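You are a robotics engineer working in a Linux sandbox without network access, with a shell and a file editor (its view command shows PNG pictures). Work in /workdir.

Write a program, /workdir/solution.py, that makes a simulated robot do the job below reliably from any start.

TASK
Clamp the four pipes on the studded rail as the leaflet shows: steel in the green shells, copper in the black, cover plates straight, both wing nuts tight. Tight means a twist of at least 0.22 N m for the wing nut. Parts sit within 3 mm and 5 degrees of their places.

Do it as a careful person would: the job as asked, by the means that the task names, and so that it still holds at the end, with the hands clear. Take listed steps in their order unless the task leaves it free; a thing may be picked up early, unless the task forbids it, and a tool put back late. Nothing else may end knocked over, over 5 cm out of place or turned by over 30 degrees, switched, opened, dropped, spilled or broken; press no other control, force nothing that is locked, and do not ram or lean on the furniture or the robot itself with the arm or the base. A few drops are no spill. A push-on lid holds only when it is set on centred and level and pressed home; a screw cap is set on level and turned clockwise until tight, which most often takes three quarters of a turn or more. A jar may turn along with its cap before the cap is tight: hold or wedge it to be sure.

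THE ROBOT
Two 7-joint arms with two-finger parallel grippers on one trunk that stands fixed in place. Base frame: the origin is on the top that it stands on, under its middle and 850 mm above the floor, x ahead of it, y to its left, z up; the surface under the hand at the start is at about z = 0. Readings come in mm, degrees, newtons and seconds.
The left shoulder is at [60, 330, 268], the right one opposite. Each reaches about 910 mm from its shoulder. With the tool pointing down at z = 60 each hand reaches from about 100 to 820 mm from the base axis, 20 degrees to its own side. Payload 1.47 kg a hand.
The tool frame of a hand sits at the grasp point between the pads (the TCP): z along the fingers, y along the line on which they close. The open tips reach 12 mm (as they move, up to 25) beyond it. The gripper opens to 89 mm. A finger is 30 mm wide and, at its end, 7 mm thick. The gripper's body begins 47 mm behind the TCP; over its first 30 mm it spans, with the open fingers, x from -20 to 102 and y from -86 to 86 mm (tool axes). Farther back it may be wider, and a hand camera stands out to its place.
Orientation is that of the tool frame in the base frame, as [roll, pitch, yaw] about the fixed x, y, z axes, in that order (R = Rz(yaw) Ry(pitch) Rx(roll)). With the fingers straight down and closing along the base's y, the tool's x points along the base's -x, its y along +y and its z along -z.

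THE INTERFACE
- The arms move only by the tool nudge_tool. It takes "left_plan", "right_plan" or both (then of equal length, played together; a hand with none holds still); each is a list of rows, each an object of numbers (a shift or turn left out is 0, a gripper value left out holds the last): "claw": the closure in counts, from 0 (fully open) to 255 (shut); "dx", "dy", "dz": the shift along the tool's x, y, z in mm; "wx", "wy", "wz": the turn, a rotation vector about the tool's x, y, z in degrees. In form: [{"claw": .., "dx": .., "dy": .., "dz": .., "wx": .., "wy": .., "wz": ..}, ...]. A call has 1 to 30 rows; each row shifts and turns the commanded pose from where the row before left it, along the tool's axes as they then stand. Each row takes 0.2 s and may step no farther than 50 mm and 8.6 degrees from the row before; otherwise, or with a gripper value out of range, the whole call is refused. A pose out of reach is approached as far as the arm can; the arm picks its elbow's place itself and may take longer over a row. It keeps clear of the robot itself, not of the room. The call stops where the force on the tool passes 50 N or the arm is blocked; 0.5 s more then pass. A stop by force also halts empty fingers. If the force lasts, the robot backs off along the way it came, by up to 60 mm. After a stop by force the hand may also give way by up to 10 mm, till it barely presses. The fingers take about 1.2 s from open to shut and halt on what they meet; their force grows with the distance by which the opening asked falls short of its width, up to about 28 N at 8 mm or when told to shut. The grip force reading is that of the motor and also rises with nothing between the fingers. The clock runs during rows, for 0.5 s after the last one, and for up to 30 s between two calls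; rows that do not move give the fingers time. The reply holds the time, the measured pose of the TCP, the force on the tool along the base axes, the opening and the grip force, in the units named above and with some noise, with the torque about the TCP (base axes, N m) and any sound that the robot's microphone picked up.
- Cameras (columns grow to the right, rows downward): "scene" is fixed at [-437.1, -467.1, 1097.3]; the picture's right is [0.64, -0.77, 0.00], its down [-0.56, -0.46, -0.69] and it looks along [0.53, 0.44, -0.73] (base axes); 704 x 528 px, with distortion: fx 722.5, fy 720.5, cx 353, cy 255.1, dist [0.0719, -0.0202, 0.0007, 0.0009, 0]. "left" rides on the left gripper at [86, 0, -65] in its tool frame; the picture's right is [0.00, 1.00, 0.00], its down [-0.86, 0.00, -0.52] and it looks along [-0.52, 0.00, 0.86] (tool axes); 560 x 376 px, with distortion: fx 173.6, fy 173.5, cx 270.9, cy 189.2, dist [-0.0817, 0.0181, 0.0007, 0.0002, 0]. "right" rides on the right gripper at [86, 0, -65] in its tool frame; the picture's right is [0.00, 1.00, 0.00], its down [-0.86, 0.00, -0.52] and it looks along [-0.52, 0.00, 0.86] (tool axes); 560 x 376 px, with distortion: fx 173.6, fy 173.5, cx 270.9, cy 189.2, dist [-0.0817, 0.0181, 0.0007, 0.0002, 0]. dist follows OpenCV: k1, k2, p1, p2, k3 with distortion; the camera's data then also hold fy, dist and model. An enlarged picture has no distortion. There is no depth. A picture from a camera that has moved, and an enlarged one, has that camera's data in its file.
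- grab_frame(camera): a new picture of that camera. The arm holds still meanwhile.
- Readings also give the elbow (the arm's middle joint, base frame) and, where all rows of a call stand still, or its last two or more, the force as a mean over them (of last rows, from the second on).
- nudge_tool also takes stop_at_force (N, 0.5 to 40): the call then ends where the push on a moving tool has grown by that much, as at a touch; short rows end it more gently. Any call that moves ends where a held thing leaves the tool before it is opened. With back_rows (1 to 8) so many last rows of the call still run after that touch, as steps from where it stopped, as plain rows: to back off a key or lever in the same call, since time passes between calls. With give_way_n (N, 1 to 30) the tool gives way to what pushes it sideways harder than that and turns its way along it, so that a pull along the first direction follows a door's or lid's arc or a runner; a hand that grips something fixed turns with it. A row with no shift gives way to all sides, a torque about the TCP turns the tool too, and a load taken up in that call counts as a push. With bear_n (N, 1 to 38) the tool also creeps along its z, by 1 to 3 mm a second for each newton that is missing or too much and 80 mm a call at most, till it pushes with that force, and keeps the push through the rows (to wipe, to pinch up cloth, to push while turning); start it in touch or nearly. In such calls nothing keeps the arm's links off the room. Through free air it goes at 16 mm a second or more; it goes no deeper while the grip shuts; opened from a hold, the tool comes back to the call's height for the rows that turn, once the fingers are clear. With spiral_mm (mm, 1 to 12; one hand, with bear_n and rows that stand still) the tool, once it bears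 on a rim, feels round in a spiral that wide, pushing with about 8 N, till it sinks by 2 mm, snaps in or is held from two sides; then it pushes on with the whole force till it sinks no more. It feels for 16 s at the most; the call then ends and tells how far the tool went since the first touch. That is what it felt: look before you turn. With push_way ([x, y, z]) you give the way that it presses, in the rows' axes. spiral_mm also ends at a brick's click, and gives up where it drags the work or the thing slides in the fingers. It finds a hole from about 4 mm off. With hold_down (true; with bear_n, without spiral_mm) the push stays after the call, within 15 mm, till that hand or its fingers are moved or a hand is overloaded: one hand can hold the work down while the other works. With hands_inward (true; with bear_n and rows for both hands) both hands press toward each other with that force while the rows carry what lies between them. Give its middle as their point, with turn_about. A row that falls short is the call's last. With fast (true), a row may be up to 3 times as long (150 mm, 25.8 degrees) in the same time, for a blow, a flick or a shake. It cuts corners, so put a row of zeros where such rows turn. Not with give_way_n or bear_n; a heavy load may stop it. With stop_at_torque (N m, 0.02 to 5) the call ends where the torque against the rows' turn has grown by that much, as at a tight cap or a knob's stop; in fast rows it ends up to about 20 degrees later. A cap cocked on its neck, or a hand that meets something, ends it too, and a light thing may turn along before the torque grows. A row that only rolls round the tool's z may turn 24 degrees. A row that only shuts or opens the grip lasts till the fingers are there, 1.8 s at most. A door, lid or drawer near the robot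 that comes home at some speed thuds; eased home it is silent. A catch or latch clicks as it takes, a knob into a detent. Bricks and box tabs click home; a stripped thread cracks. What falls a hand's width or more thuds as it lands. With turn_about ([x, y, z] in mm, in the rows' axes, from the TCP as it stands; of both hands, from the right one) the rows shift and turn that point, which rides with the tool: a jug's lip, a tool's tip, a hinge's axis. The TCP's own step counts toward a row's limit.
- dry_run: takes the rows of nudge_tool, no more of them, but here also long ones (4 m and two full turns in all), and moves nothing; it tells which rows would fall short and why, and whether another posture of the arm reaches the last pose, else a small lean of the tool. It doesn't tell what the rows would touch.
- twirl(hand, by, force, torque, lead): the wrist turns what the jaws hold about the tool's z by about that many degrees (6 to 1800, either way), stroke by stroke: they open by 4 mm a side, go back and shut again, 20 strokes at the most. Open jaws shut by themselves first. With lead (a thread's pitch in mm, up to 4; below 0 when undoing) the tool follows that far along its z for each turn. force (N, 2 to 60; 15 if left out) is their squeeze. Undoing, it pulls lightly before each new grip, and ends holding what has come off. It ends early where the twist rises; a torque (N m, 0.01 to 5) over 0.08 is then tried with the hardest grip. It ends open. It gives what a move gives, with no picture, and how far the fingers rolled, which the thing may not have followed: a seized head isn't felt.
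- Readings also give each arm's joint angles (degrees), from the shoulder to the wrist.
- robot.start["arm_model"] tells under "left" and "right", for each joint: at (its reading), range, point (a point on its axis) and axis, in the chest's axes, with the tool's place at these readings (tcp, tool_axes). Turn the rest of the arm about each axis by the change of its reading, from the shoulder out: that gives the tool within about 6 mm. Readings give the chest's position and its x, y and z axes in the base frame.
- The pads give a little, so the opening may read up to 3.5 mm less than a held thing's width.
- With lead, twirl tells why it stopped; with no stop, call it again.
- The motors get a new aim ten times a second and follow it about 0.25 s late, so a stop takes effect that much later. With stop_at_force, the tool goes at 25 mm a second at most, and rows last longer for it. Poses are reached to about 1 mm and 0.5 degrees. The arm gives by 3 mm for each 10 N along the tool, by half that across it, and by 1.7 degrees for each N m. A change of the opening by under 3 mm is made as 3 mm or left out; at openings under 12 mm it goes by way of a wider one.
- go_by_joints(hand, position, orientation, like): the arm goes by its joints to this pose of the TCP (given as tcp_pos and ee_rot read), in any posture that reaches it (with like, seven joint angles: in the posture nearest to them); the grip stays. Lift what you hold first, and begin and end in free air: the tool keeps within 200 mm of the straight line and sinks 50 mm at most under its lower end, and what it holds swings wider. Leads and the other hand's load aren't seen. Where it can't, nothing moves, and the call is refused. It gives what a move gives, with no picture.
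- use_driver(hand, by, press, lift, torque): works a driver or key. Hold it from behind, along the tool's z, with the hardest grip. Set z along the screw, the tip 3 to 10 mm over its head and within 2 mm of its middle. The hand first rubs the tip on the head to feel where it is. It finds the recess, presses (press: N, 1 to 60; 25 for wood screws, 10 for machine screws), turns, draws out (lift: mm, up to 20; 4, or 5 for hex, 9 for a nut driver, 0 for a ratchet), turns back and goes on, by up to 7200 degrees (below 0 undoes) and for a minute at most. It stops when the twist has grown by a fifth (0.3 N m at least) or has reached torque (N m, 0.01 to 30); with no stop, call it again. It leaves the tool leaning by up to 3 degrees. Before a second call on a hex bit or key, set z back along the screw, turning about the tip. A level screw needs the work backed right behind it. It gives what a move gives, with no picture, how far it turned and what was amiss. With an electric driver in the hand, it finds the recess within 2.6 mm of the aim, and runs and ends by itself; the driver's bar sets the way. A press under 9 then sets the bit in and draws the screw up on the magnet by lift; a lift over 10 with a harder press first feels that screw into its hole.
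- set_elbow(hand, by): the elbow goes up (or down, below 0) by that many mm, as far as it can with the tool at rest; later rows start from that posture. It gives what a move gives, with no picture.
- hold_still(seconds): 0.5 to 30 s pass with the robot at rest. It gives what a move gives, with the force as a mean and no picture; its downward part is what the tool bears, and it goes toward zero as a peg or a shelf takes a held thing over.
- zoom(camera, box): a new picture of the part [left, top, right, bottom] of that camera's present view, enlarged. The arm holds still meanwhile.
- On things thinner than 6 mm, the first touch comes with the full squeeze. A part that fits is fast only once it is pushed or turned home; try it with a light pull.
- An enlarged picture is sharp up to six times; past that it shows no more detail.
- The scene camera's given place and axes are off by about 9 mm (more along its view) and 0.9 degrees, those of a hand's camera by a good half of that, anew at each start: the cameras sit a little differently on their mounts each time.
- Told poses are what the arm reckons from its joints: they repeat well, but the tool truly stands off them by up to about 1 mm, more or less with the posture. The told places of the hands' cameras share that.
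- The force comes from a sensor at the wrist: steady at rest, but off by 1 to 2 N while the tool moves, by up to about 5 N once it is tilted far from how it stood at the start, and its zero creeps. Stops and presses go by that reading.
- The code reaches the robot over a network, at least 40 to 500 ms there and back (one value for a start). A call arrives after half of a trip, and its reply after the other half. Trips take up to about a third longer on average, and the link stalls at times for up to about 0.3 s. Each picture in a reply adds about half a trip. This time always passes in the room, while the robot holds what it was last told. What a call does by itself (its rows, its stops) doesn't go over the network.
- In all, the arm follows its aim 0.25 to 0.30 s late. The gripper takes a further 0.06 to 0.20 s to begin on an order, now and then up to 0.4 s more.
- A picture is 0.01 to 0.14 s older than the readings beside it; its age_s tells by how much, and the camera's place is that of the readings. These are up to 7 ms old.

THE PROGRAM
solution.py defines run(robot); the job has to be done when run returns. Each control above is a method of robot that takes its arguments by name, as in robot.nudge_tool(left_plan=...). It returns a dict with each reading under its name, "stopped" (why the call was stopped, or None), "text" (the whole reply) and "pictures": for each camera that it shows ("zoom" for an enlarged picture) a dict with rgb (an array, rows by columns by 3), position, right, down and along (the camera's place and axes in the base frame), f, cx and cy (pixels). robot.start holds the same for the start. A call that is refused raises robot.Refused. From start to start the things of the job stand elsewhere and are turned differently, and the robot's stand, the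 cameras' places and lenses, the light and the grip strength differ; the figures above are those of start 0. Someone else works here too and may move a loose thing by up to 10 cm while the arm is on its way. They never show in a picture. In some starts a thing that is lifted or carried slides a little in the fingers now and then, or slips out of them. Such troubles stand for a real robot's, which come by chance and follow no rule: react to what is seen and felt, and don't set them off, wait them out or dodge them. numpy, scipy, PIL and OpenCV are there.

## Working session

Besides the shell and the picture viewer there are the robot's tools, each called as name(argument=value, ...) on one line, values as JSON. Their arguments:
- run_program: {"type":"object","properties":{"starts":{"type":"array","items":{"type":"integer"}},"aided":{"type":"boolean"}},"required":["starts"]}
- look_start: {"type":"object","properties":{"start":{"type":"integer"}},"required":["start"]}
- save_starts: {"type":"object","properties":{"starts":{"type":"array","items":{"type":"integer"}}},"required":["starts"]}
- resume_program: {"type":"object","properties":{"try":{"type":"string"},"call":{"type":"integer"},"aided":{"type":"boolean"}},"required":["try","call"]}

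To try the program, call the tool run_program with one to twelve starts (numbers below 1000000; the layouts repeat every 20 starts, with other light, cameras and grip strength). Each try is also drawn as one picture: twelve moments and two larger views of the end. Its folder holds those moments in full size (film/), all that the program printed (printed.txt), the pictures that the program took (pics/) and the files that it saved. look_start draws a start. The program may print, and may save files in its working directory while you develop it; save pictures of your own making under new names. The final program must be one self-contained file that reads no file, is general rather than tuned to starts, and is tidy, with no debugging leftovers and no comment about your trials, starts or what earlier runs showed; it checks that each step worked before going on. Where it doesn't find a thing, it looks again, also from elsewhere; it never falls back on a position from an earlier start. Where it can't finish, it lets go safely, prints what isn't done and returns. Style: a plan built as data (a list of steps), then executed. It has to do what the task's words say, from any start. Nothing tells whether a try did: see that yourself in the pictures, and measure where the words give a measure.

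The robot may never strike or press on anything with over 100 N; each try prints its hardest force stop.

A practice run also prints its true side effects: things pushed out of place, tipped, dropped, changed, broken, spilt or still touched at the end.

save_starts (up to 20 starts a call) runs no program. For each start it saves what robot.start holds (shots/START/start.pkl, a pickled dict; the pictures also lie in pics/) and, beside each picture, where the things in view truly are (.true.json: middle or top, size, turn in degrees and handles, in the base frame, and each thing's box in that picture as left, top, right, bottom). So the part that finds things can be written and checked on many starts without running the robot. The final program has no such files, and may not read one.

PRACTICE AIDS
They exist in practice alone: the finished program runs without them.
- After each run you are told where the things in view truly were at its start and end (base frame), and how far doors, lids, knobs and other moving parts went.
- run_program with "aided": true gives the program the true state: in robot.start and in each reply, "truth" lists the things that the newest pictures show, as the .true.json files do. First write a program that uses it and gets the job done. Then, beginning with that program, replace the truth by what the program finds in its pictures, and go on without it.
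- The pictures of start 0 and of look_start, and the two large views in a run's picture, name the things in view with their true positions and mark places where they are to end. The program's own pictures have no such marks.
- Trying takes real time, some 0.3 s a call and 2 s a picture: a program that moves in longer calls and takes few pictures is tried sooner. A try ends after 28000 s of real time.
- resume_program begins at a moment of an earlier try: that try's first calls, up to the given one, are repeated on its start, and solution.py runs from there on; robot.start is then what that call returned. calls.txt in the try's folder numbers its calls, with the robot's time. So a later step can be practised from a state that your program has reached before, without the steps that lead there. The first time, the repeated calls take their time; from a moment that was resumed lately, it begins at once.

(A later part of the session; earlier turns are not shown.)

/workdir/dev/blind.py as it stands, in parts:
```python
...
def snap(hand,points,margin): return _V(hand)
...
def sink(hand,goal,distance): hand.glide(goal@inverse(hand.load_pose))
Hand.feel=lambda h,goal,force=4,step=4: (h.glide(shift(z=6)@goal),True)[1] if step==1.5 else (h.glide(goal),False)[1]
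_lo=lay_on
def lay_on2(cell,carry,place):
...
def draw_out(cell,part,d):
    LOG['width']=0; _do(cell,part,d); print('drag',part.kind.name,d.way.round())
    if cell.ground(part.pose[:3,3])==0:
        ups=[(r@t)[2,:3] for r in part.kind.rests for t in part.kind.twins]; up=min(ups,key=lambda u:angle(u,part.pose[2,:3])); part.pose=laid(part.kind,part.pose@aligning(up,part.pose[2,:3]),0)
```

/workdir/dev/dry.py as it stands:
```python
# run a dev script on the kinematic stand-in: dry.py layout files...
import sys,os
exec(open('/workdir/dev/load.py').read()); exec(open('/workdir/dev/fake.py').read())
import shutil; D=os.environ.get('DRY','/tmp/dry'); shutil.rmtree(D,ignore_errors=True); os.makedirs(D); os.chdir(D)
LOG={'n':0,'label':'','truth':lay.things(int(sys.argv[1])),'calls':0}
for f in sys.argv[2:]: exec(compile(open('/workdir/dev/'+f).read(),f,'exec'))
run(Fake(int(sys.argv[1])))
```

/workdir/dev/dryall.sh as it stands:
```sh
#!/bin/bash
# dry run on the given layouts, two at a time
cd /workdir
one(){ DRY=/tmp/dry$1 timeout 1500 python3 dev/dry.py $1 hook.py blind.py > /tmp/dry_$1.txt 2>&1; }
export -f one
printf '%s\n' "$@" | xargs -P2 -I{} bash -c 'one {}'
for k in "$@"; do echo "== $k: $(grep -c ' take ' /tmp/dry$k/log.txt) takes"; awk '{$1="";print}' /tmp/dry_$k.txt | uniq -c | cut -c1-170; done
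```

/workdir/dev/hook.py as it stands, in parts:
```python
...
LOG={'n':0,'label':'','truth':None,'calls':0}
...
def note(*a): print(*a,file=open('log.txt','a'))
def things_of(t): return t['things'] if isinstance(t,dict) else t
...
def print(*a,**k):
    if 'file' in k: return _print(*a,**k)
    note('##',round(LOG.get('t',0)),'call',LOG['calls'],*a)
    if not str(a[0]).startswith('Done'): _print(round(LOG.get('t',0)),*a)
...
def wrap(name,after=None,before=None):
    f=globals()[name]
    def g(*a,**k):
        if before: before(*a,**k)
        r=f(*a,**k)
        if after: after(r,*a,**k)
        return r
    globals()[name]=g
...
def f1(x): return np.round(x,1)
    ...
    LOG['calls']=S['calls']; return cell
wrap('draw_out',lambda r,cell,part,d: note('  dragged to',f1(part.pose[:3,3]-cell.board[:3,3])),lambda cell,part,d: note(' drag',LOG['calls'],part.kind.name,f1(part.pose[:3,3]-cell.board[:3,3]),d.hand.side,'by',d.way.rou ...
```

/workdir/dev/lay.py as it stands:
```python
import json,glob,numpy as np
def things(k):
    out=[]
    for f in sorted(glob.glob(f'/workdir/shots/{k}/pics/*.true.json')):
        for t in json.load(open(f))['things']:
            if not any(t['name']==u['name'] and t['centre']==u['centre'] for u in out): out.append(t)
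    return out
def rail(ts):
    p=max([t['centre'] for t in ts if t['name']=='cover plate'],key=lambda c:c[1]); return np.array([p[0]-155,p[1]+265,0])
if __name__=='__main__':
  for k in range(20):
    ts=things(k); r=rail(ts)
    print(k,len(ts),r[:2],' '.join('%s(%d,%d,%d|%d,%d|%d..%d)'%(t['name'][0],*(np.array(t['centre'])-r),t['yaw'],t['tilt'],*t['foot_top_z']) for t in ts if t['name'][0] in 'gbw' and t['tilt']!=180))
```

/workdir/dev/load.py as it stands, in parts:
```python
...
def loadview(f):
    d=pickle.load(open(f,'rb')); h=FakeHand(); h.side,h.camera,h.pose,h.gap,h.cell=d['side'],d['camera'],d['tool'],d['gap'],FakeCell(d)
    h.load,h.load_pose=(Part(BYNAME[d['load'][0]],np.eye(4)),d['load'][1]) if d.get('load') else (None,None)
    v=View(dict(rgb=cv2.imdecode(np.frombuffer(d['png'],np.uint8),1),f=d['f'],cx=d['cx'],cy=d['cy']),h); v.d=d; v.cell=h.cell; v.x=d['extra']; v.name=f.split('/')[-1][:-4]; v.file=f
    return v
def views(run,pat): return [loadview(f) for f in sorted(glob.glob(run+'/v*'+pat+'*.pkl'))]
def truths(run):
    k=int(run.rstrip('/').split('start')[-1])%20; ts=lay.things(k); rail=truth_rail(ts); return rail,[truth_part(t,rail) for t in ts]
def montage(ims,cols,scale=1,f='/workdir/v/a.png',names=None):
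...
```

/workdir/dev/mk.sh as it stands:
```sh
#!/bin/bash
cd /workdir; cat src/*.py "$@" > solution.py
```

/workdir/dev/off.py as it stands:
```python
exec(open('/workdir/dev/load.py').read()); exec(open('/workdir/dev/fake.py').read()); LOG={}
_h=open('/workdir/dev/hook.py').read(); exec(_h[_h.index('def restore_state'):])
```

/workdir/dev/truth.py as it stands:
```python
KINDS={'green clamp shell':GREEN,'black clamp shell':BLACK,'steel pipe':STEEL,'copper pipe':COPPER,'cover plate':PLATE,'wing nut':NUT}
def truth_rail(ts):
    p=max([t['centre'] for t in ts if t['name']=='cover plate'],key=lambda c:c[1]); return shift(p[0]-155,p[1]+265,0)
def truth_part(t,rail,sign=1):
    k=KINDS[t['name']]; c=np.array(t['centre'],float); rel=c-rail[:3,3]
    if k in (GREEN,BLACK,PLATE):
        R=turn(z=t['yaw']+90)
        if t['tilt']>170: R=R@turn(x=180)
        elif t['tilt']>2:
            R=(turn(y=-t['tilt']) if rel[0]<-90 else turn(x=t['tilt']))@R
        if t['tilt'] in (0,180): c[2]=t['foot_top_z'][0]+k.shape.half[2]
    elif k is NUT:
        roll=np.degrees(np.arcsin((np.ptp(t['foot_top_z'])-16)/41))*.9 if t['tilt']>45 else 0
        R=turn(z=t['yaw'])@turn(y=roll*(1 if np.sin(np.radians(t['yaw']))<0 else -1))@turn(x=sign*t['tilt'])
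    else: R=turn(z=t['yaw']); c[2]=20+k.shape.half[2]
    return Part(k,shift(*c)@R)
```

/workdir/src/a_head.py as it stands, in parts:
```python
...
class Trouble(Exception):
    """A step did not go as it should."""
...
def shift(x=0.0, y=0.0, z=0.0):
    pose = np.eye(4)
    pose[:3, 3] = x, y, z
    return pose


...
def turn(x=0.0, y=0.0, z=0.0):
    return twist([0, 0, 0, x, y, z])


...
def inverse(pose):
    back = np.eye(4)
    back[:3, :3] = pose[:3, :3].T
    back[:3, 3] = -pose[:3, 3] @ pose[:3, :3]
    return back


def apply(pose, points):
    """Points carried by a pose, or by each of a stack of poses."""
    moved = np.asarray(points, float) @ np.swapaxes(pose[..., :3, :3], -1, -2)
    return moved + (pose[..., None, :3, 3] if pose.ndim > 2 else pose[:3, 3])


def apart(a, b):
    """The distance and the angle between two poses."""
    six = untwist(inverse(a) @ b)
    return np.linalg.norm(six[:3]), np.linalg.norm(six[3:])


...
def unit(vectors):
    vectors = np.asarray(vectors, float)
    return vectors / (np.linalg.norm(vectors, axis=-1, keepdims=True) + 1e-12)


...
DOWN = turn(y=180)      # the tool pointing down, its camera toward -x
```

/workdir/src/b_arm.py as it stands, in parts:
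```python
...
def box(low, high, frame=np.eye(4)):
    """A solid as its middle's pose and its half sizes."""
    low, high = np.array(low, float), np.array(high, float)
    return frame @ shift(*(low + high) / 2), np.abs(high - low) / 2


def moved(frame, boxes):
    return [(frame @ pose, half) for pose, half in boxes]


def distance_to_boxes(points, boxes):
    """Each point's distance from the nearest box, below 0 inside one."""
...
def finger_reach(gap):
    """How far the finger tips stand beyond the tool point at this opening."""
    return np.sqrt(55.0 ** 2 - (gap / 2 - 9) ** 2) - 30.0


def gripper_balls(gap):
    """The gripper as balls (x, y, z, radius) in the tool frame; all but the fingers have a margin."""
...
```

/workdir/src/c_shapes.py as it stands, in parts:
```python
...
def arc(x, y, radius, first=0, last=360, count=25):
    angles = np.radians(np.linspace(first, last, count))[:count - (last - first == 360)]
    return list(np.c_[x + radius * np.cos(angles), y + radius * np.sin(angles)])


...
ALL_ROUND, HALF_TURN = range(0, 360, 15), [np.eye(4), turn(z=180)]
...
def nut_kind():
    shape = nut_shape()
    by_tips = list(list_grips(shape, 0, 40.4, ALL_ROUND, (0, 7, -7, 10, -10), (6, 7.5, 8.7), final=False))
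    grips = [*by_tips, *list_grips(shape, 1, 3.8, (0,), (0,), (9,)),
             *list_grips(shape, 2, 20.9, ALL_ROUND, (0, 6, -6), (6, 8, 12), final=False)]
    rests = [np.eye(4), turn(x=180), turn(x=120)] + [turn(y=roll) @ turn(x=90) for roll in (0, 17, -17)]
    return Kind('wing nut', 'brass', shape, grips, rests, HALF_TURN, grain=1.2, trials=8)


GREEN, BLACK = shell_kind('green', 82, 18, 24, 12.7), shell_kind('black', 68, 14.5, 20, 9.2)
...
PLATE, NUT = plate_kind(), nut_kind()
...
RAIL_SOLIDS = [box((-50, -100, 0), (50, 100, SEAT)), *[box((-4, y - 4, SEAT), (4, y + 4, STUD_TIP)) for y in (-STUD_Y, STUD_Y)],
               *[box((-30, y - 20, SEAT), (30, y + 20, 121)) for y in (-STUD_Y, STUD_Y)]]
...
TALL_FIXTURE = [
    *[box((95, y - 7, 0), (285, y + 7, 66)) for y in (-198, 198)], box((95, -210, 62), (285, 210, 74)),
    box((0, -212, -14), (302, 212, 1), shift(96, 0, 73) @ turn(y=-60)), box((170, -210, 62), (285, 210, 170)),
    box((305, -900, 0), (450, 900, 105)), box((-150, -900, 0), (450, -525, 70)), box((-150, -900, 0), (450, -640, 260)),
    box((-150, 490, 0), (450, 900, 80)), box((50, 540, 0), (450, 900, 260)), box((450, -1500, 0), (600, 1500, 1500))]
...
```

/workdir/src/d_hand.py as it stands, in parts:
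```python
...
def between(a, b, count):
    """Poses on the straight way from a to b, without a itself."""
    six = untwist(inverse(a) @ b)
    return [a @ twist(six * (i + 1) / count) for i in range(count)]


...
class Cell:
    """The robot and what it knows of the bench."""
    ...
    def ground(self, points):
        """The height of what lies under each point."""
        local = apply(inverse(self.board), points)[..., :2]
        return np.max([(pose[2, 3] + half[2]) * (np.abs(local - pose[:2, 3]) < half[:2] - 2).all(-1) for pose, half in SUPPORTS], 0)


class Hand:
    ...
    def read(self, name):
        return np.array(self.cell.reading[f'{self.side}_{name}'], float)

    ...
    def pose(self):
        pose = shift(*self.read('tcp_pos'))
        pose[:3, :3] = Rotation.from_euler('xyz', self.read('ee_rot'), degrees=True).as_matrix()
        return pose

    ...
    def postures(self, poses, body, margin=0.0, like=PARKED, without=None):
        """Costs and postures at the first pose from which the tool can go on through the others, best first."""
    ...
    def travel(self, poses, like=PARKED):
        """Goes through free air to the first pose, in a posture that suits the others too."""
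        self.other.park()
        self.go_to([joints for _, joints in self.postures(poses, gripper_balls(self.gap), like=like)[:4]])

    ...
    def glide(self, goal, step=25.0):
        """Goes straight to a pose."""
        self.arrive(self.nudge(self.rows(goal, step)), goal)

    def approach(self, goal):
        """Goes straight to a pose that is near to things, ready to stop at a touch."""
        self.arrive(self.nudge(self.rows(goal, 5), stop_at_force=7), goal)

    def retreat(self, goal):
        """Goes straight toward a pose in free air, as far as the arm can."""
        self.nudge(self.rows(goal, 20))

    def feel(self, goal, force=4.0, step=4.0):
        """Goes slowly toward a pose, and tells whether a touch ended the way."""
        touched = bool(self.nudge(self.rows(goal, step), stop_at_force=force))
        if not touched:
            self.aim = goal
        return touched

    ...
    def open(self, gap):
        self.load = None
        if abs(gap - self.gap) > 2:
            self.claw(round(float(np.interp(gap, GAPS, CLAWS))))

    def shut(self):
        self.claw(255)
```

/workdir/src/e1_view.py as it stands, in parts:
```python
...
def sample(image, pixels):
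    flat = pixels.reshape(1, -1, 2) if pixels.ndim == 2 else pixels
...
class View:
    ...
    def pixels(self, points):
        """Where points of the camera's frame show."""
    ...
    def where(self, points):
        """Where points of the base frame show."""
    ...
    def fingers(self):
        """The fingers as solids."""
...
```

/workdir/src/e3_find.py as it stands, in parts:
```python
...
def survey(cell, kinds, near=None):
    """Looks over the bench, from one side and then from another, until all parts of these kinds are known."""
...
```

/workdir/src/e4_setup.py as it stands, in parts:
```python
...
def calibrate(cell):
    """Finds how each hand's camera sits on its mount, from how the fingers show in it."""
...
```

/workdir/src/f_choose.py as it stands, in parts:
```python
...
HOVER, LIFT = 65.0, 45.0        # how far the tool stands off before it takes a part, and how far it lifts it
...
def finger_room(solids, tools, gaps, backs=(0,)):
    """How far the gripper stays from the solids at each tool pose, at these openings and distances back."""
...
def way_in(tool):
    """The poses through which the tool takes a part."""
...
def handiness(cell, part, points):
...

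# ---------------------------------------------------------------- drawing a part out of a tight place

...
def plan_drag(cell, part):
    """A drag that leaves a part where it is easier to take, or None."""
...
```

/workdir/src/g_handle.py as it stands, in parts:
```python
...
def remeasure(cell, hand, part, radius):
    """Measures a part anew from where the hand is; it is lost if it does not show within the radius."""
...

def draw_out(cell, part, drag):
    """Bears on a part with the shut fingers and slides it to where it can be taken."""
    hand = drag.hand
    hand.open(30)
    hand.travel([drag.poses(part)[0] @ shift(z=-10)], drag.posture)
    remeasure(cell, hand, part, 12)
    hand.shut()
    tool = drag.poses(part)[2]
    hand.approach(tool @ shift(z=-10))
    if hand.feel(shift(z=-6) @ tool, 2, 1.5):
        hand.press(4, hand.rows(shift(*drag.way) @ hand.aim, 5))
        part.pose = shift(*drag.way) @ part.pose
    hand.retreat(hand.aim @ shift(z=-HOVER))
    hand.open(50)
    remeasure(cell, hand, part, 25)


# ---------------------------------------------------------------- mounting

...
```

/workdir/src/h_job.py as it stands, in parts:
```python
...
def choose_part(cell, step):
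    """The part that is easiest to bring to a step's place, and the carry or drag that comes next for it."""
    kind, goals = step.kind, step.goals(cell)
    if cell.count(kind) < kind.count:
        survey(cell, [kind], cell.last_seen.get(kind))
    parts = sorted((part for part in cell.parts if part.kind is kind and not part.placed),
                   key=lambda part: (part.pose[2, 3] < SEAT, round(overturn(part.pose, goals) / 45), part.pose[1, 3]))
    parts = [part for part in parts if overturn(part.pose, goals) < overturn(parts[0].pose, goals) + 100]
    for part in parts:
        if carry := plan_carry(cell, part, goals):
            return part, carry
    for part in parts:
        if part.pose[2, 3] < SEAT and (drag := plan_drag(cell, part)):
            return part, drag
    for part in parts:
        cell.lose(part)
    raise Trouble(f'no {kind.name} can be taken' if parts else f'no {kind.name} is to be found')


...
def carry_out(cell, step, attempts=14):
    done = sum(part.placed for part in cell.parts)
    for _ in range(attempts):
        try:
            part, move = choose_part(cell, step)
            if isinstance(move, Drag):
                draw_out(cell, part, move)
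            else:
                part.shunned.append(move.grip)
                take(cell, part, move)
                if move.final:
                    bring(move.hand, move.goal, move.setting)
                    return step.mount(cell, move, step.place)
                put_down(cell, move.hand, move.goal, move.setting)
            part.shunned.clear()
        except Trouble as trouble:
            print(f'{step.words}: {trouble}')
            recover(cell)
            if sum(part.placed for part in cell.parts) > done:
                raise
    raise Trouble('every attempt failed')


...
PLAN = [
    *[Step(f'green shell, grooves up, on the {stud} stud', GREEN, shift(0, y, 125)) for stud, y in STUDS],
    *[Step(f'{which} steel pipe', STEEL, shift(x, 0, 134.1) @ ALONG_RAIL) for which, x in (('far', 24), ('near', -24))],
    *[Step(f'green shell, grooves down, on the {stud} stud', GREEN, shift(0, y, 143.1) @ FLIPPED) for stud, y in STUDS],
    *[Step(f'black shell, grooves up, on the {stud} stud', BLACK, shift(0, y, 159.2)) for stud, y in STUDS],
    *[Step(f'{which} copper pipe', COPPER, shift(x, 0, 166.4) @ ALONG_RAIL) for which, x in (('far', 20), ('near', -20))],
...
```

```bash
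cd /workdir && python3 - <<'E'
p='src/f_choose.py'; s=open(p).read()
s=s[:s.index("# ---------------------------------------------------------------- drawing a part out")]+'''# ---------------------------------------------------------------- raking a part out of a tight place

@dataclass
class Rake:
    """One way to push a part over the bench with the shut fingers."""
    hand: Hand
    start: np.ndarray       # the tool's pose behind the part
    way: np.ndarray
    posture: np.ndarray = None

    def poses(self):
        end = shift(*self.way) @ self.start
        return [*way_in(self.start)[:3], *between(self.start, end, 3), end @ shift(z=-LIFT)]


FINGER_ENDS = np.array([(x, y, finger_reach(0)) for x in (-15.5, 15.5) for y in (-6.6, 6.6)])


def rake_poses():
    """Poses of the shut gripper, upright and leaning, with the lowest part of its fingers at the origin."""
    leans = [(0, 0)] + [lean for size in (15, -15, 30, -30, 45, -45) for lean in ((0, size), (size, 0))]
    for (roll, pitch), yaw in itertools.product(leans, range(0, 360, 15)):
        tool = turn(z=yaw) @ DOWN @ turn(roll, pitch) @ shift(6 * np.sign(pitch), 0, 4 - finger_reach(0))
        yield shift(z=-apply(tool, FINGER_ENDS)[:, 2].min()) @ tool


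def free_ways(cell, part):
    """The shifts that slide a part to a handier place without its meeting anything, the best first."""
    start = np.r_[part.pose[:2, 3], cell.ground(part.pose[:3, 3])]
    ways = np.array([(*way, 0) for length in (30, 60, 110) for way in arc(0, 0, length)])
    gains = handiness(cell, part, start + ways) - handiness(cell, part, start[None]) - 0.05 * np.linalg.norm(ways, axis=1)
    others = [(pose, half) for pose, half in cell.solids(part) if pose[2, 3] + half[2] > start[2] + 1]
    outline = apply(part.pose, part.kind.shape.points[::7])
    least = min(distance_to_boxes(outline, others).min(), 3) - 0.5
    for gain, way in sorted(zip(gains, ways), key=lambda pair: -pair[0]):
        stays_level = (cell.ground(start + way + [(*edge, 0) for edge in arc(0, 0, 15)]) <= start[2]).all()
        if gain > -3 and stays_level and distance_to_boxes(outline + np.linspace(0, way, 15)[:, None], others).min() > least:
            yield way


def poses_behind(cell, part, way):
    """The poses in which the shut fingers stand close behind a part, just above the bench."""
    waiting, found = np.array(list(rake_poses())), []
    for back in np.arange(12, part.kind.shape.half[0] + 35, 2.5):
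        tools = shift(*part.pose[:2, 3] - back * unit(way)[:2], 2) @ waiting
        tools[:, 2, 3] += cell.ground(apply(tools, FINGER_ENDS * (1.2, 1.5, 1))).max(1)
        clear = finger_room(part.solids(), tools, [0], (0, 12, 30)) > 1.5
        found.append(tools[clear])
        if not len(waiting := waiting[~clear]):
            break
    return np.concatenate(found)


def plan_rake(cell, part):
    """A push that leaves a part where it is easier to take, or None."""
    solids = cell.solids(part)
    for way in itertools.islice(free_ways(cell, part), 30):
        tools = poses_behind(cell, part, way)
        rooms = np.min([finger_room(solids, tools, [0], (0, 20, 45)), finger_room(solids, tools, [30], (HOVER,)),
                        *[finger_room(solids, shift(*share * way) @ tools, [0]) for share in np.linspace(0, 1, 7)]], 0)
        flatness = np.abs(tools[:, :3, 1] @ unit(way))
        costs = 3 / np.maximum(rooms, 1) + 3 * tools[:, 2, 2] - flatness + cell.random.uniform(0, 0.3, len(tools))
        for i, hand in itertools.product([i for i in np.argsort(costs) if rooms[i] > 1][:10], cell.hands):
            rake = Rake(hand, tools[i], way)
            if postures := hand.postures(rake.poses(), gripper_balls(0), without=part):
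                rake.posture = postures[0][1]
                return rake
    return None
'''
open(p,'w').write(s)
p='src/g_handle.py'; s=open(p).read()
old=s[s.index("def draw_out("):s.index("# ---------------------------------------------------------------- mounting")]
new='''def rake_out(cell, part, rake):
    """Pushes a part with the shut fingers to where it can be taken."""
    hand, planned = rake.hand, part.pose
    hand.open(30)
    hand.travel(rake.poses()[:1], rake.posture)
    remeasure(cell, hand, part, 12)
    if apart(planned, part.pose)[0] > 4:
        raise Trouble(f'the {part.kind.name} needs another push')
    hand.shut()
    hand.approach(rake.start @ shift(z=-20))
    if not hand.feel(rake.start, 4, 3):
        hand.feel(shift(*rake.way) @ rake.start, 6)
        part.pose = shift(*hand.pose[:3, 3] - rake.start[:3, 3]) @ part.pose
        hand.retreat(shift(*-3 * unit(rake.way)) @ hand.aim)
    hand.retreat(hand.aim @ shift(z=-HOVER))
    hand.open(50)
    remeasure(cell, hand, part, 25)


'''
s=s.replace(old,new); open(p,'w').write(s)
p='src/h_job.py'; s=open(p).read()
s=s.replace("(drag := plan_drag(cell, part))","(rake := plan_rake(cell, part))").replace("return part, drag","return part, rake").replace("isinstance(move, Drag)","isinstance(move, Rake)").replace("draw_out","rake_out").replace("carry or drag","carry or push")
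open(p,'w').write(s)
p='src/c_shapes.py'; s=open(p).read()
s=s.replace("rests, HALF_TURN, grain=1.2, trials=8)","rests, HALF_TURN, grain=1.2, trials=8,\n                solids=[box((-8, -8, -10.5), (8, 8, 0)), box((-20.4, -2, -7), (20.4, 2, 10.5))])")
open(p,'w').write(s)
p='dev/hook.py'; s=open(p).read()
s=s[:s.index("wrap('draw_out'")]+'''wrap('rake_out',lambda r,cell,part,d: note('  raked to',f1(part.pose[:3,3]-cell.board[:3,3])),lambda cell,part,d: note(' rake',LOG['calls'],part.kind.name,f1(part.pose[:3,3]-cell.board[:3,3]),d.hand.side,'by',d.way.round(),'tool z',d.start[:3,2],'y',d.start[:3,1],'tip z',f1(apply(d.start,FINGER_ENDS)[:,2].min())))
'''
open(p,'w').write(s)
p='dev/blind.py'; s=open(p).read()
s=s.replace("draw_out","rake_out").replace("print('drag'","print('rake'").replace("Hand.feel=lambda h,goal,force=4,step=4: (h.glide(shift(z=6)@goal),True)[1] if step==1.5 else (h.glide(goal),False)[1]\n","")
open(p,'w').write(s)
E
time dev/dryall.sh $(seq 0 19)
```

```text
== 0: 20 takes
      1  rake wing nut [-21. -21. 0.]
== 1: 20 takes
      1  rake wing nut [ 21. -21. 0.]
== 2: 20 takes
      1  rake wing nut [-21. -21. 0.]
== 3: 20 takes
      1  rake wing nut [-21. -21. 0.]
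== 4: 19 takes
      1  rake black shell [-95. -55. 0.]
== 5: 18 takes
== 6: 19 takes
== 7: 19 takes
      1  rake wing nut [-60. 0. 0.]
      1  rake wing nut [-110. 0. 0.]
== 8: 18 takes
== 9: 20 takes
      1  rake wing nut [ -28. -106. 0.]
      1  rake wing nut [-58. -16. 0.]
== 10: 20 takes
      1  rake wing nut [ 58. -16. 0.]
== 11: 19 takes
      1  rake wing nut [-60. 0. 0.]
== 12: 19 takes
== 13: 18 takes
      6  black shell, grooves up, on the right stud: no black shell can be taken
      1  FAILED black shell, grooves up, on the right stud [ 265. -254. 19.25]
      1  rake wing nut [-29. -8. 0.]
== 14: 20 takes
== 15: 21 takes
      1  rake wing nut [-21. -21. 0.]
== 16: 16 takes
      6  black shell, grooves up, on the right stud: no black shell can be taken
      1  FAILED black shell, grooves up, on the right stud [ 80. -35. 19.25]
      1  rake wing nut [ 15. -26. 0.]
      6  wing nut tight on the right stud: no wing nut can be taken
      1  FAILED wing nut tight on the right stud [ 282. -241. 20.]
== 17: 19 takes
      1  rake wing nut [ 21. -21. 0.]
      1  rake wing nut [-78. -78. 0.]
== 18: 19 takes
      1  rake wing nut [-26. -15. 0.]
== 19: 18 takes
      2  black shell, grooves up, on the left stud: no black shell can be taken
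      1  rake black shell [-16. -58. 0.]
      6  black shell, grooves up, on the right stud: no black shell can be taken
      1  FAILED black shell, grooves up, on the right stud [ 256. -236. 19.25]
real	6m40.142s
user	12m11.816s
sys	0m13.238s
```

```bash
cd /workdir && ls runs | tr '\n' ' '; cat > dev/t4.py <<'E'
exec(open('/workdir/dev/load.py').read())
def wire(v,boxes,k=2,colour=(255,0,255)):
    im=cv2.resize(v.rgb,None,fx=k,fy=k,interpolation=cv2.INTER_CUBIC)
    for P,h in boxes:
        C=np.array(list(itertools.product((-1,1),repeat=3)))
        for a,b in itertools.combinations(C,2):
            if (a!=b).sum()==1:
                L=apply(inverse(v.camera)@P,np.linspace(a*h,b*h,200)); L=L[L[:,2]>20]
                for p in (v.pixels(L)+.5)*k-.5:
                    if 0<=p[0]<im.shape[1] and 0<=p[1]<im.shape[0]: im[int(p[1]),int(p[0])]=colour
    return im
if __name__=='__main__':
    fs=sys.argv[1:]; vs=[loadview(f) for f in fs]
    montage([wire(v,moved(v.cell.board,TALL_FIXTURE[:6])+moved(v.cell.rail,RAIL_SOLIDS[:1])) for v in vs],1)
E
python3 dev/t4.py runs/026_start45/v004_survey-r.pkl
```

```text
002_start1 003_start1 004_start7 005_start7 006_start7 007_start0 007_start13 007_start16 008_start21 008_start22 008_start23 008_start26 008_start27 008_start29 008_start30 008_start31 008_start35 008_start37 009_start8 010_start8 011_start8 012_start8 013_start8 014_start14 014_start5 015_start14 016_start40 016_start41 016_start42 016_start43 016_start44 016_start46 016_start47 016_start49 016_start50 016_start53 017_start40 017_start47 018_start45 018_start48 018_start52 018_start54 019_start45 020_start45 021_start45 022_start45 022_start48 022_start52 022_start54 023_start45 024_start45 025_start45 026_start45 027_start28 027_start34 
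```

View /workdir/v/a.png

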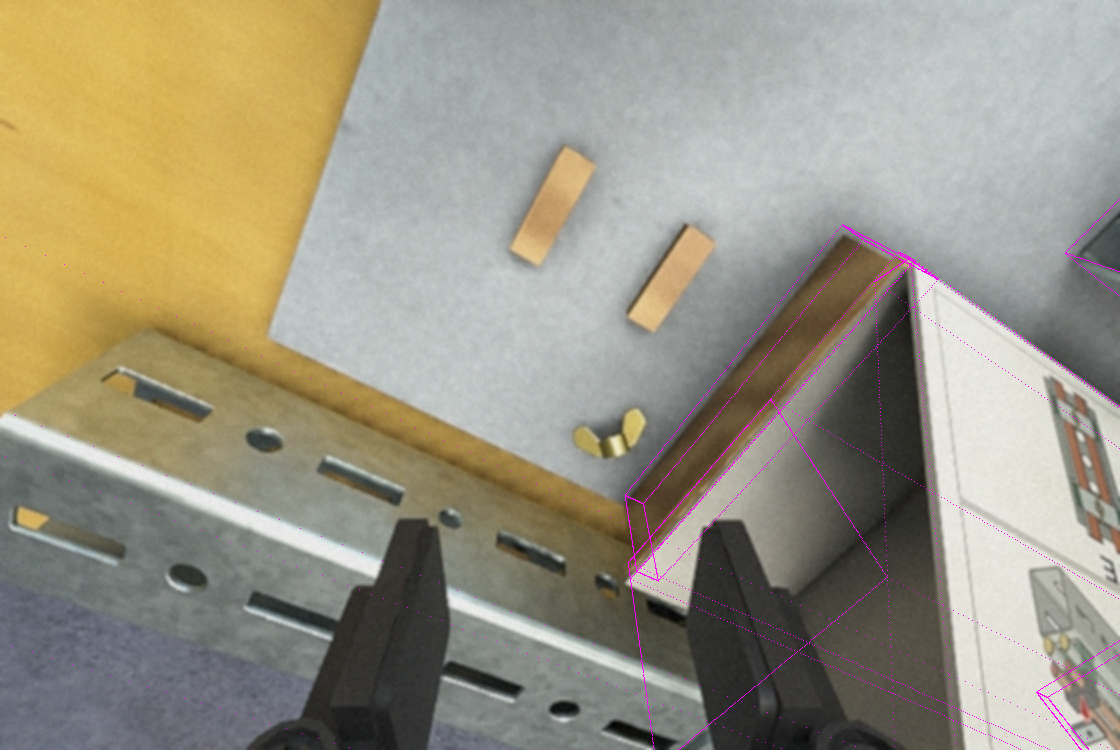

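```bash
cd /workdir && cat > dev/t5.py <<'E'
exec(open('/workdir/dev/load.py').read())
ims=[];names=[]
for run in sorted(glob.glob('/workdir/runs/016_*')+glob.glob('/workdir/runs/022_*')):
    rail,_=truths(run); v=views(run,'survey')[0]
    xs,ys=np.meshgrid(np.arange(250,400,1.),np.arange(-480,-180,1.),indexing='ij')
    im=sample(v.rgb,v.where(apply(rail,np.dstack([xs,ys,0*xs]))))[::-1].copy()
    for x in (285,305,325): im[399-x,::6]=(255,0,255)
    ims.append(im); names.append(run[-2:]+' '+str(rail[:2,3]))
montage(ims,4,1,names=names)
E
python3 dev/t5.py
```

```text
(no output)
```

View /workdir/v/a.png

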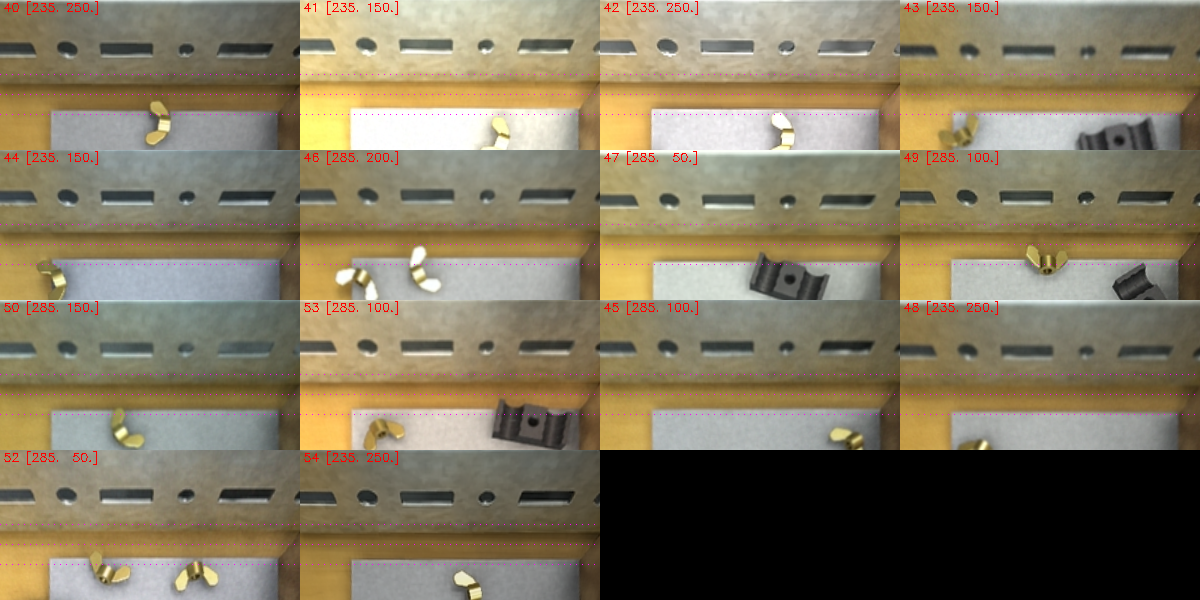

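```bash
cd /workdir && sed -i 's/box((305, -900, 0), (450, 900, 105))/box((313, -900, 0), (450, 900, 105))/' src/c_shapes.py && dev/dryall.sh 13 19 16 9; python3 - <<'E'
exec(open('/workdir/dev/t4.py').read().split("if __name__")[0])
fs=sorted(glob.glob('/workdir/runs/016_start44/v*findrail*'))[:2]+sorted(glob.glob('/workdir/runs/016_start44/v*survey*'))[2:4]
vs=[loadview(f) for f in fs]
montage([wire(v,moved(v.cell.board,TALL_FIXTURE[:5])+moved(v.cell.rail,RAIL_SOLIDS[:1]),1) for v in vs],2)
E
```

```text
== 13: 18 takes
      6  black shell, grooves up, on the right stud: no black shell can be taken
      1  FAILED black shell, grooves up, on the right stud [ 265. -254. 19.25]
      1  rake wing nut [-29. -8. 0.]
== 19: 18 takes
      1  black shell, grooves up, on the left stud: no black shell can be taken
      1  rake black shell [-16. -58. 0.]
      6  black shell, grooves up, on the right stud: no black shell can be taken
      1  FAILED black shell, grooves up, on the right stud [ 256. -236. 19.25]
== 16: 19 takes
      6  black shell, grooves up, on the right stud: no black shell can be taken
      1  FAILED black shell, grooves up, on the right stud [ 80. -35. 19.25]
      1  rake wing nut [ 15. -26. 0.]
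== 9: 20 takes
      1  rake wing nut [ -28. -106. 0.]
      1  rake wing nut [-58. -16. 0.]
```

View /workdir/v/a.png

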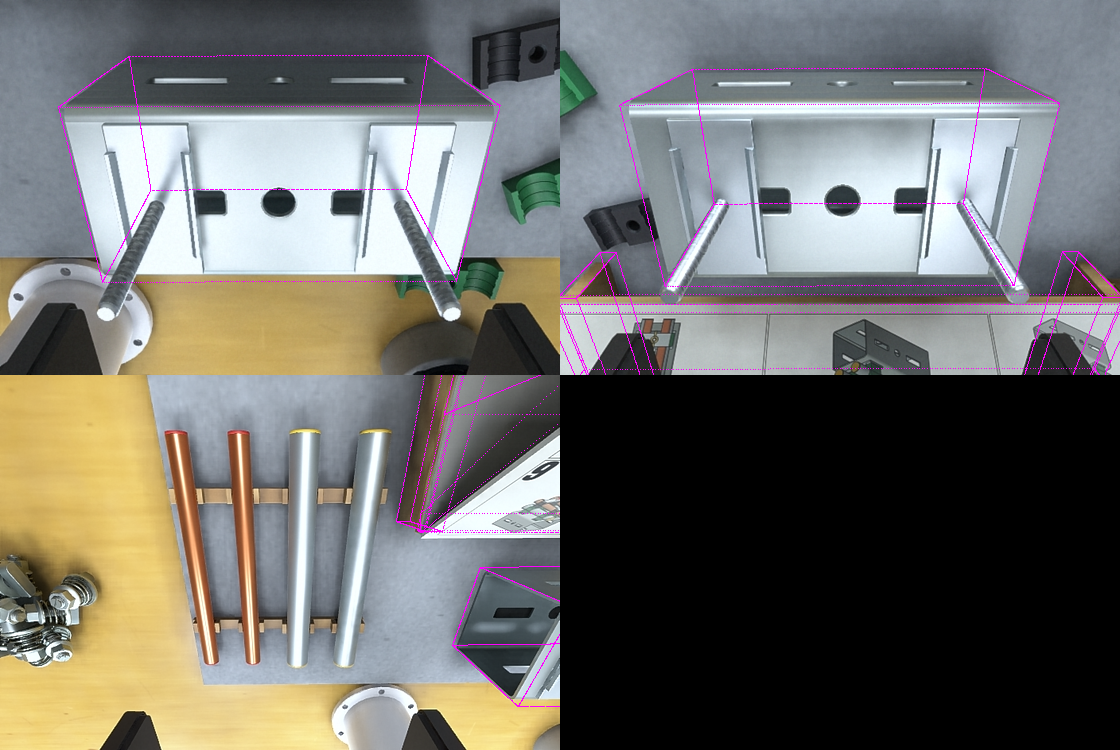

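```bash
cd /workdir && cat > dev/q4.py <<'E'
class Ready(Exception): pass
_cp=choose_part
def choose_part(cell,step):
    part,m=_cp(cell,step)
    if isinstance(m,Carry) and m.final: LOG['ready']=part; raise Ready
    return part,m
def run(robot):
    cell=Cell(robot); calibrate(cell)
    ts=things_of(robot.start['truth']); p=max([t['centre'] for t in ts if t['name']=='cover plate'],key=lambda c:c[1]); cell.board=cell.rail=shift(p[0]-155,p[1]+265,0)
    h=cell.hands[0]
    if p[0]>420:
      for x,y,z,R in ((230,-400,260,turn(z=90)@DOWN@turn(y=-25)),(260,-330,190,turn(z=90)@DOWN@turn(y=-40))):
        with contextlib.suppress(Trouble): h.travel([cell.board@shift(x,y,z)@R]); snap(h,apply(cell.board,(200,-180,120)),200)
    survey(cell,[PLATE,GREEN,BLACK,NUT]); done=[]
    for step in PLAN[-2:]:
        try: carry_out(cell,step,8)
        except Ready: done.append(LOG['ready']); done[-1].placed=True; print('ready')
        except Trouble as t: print('FAILED',t)
E
dev/mk.sh dev/hook.py dev/q4.py
```

```text
(no output)
```

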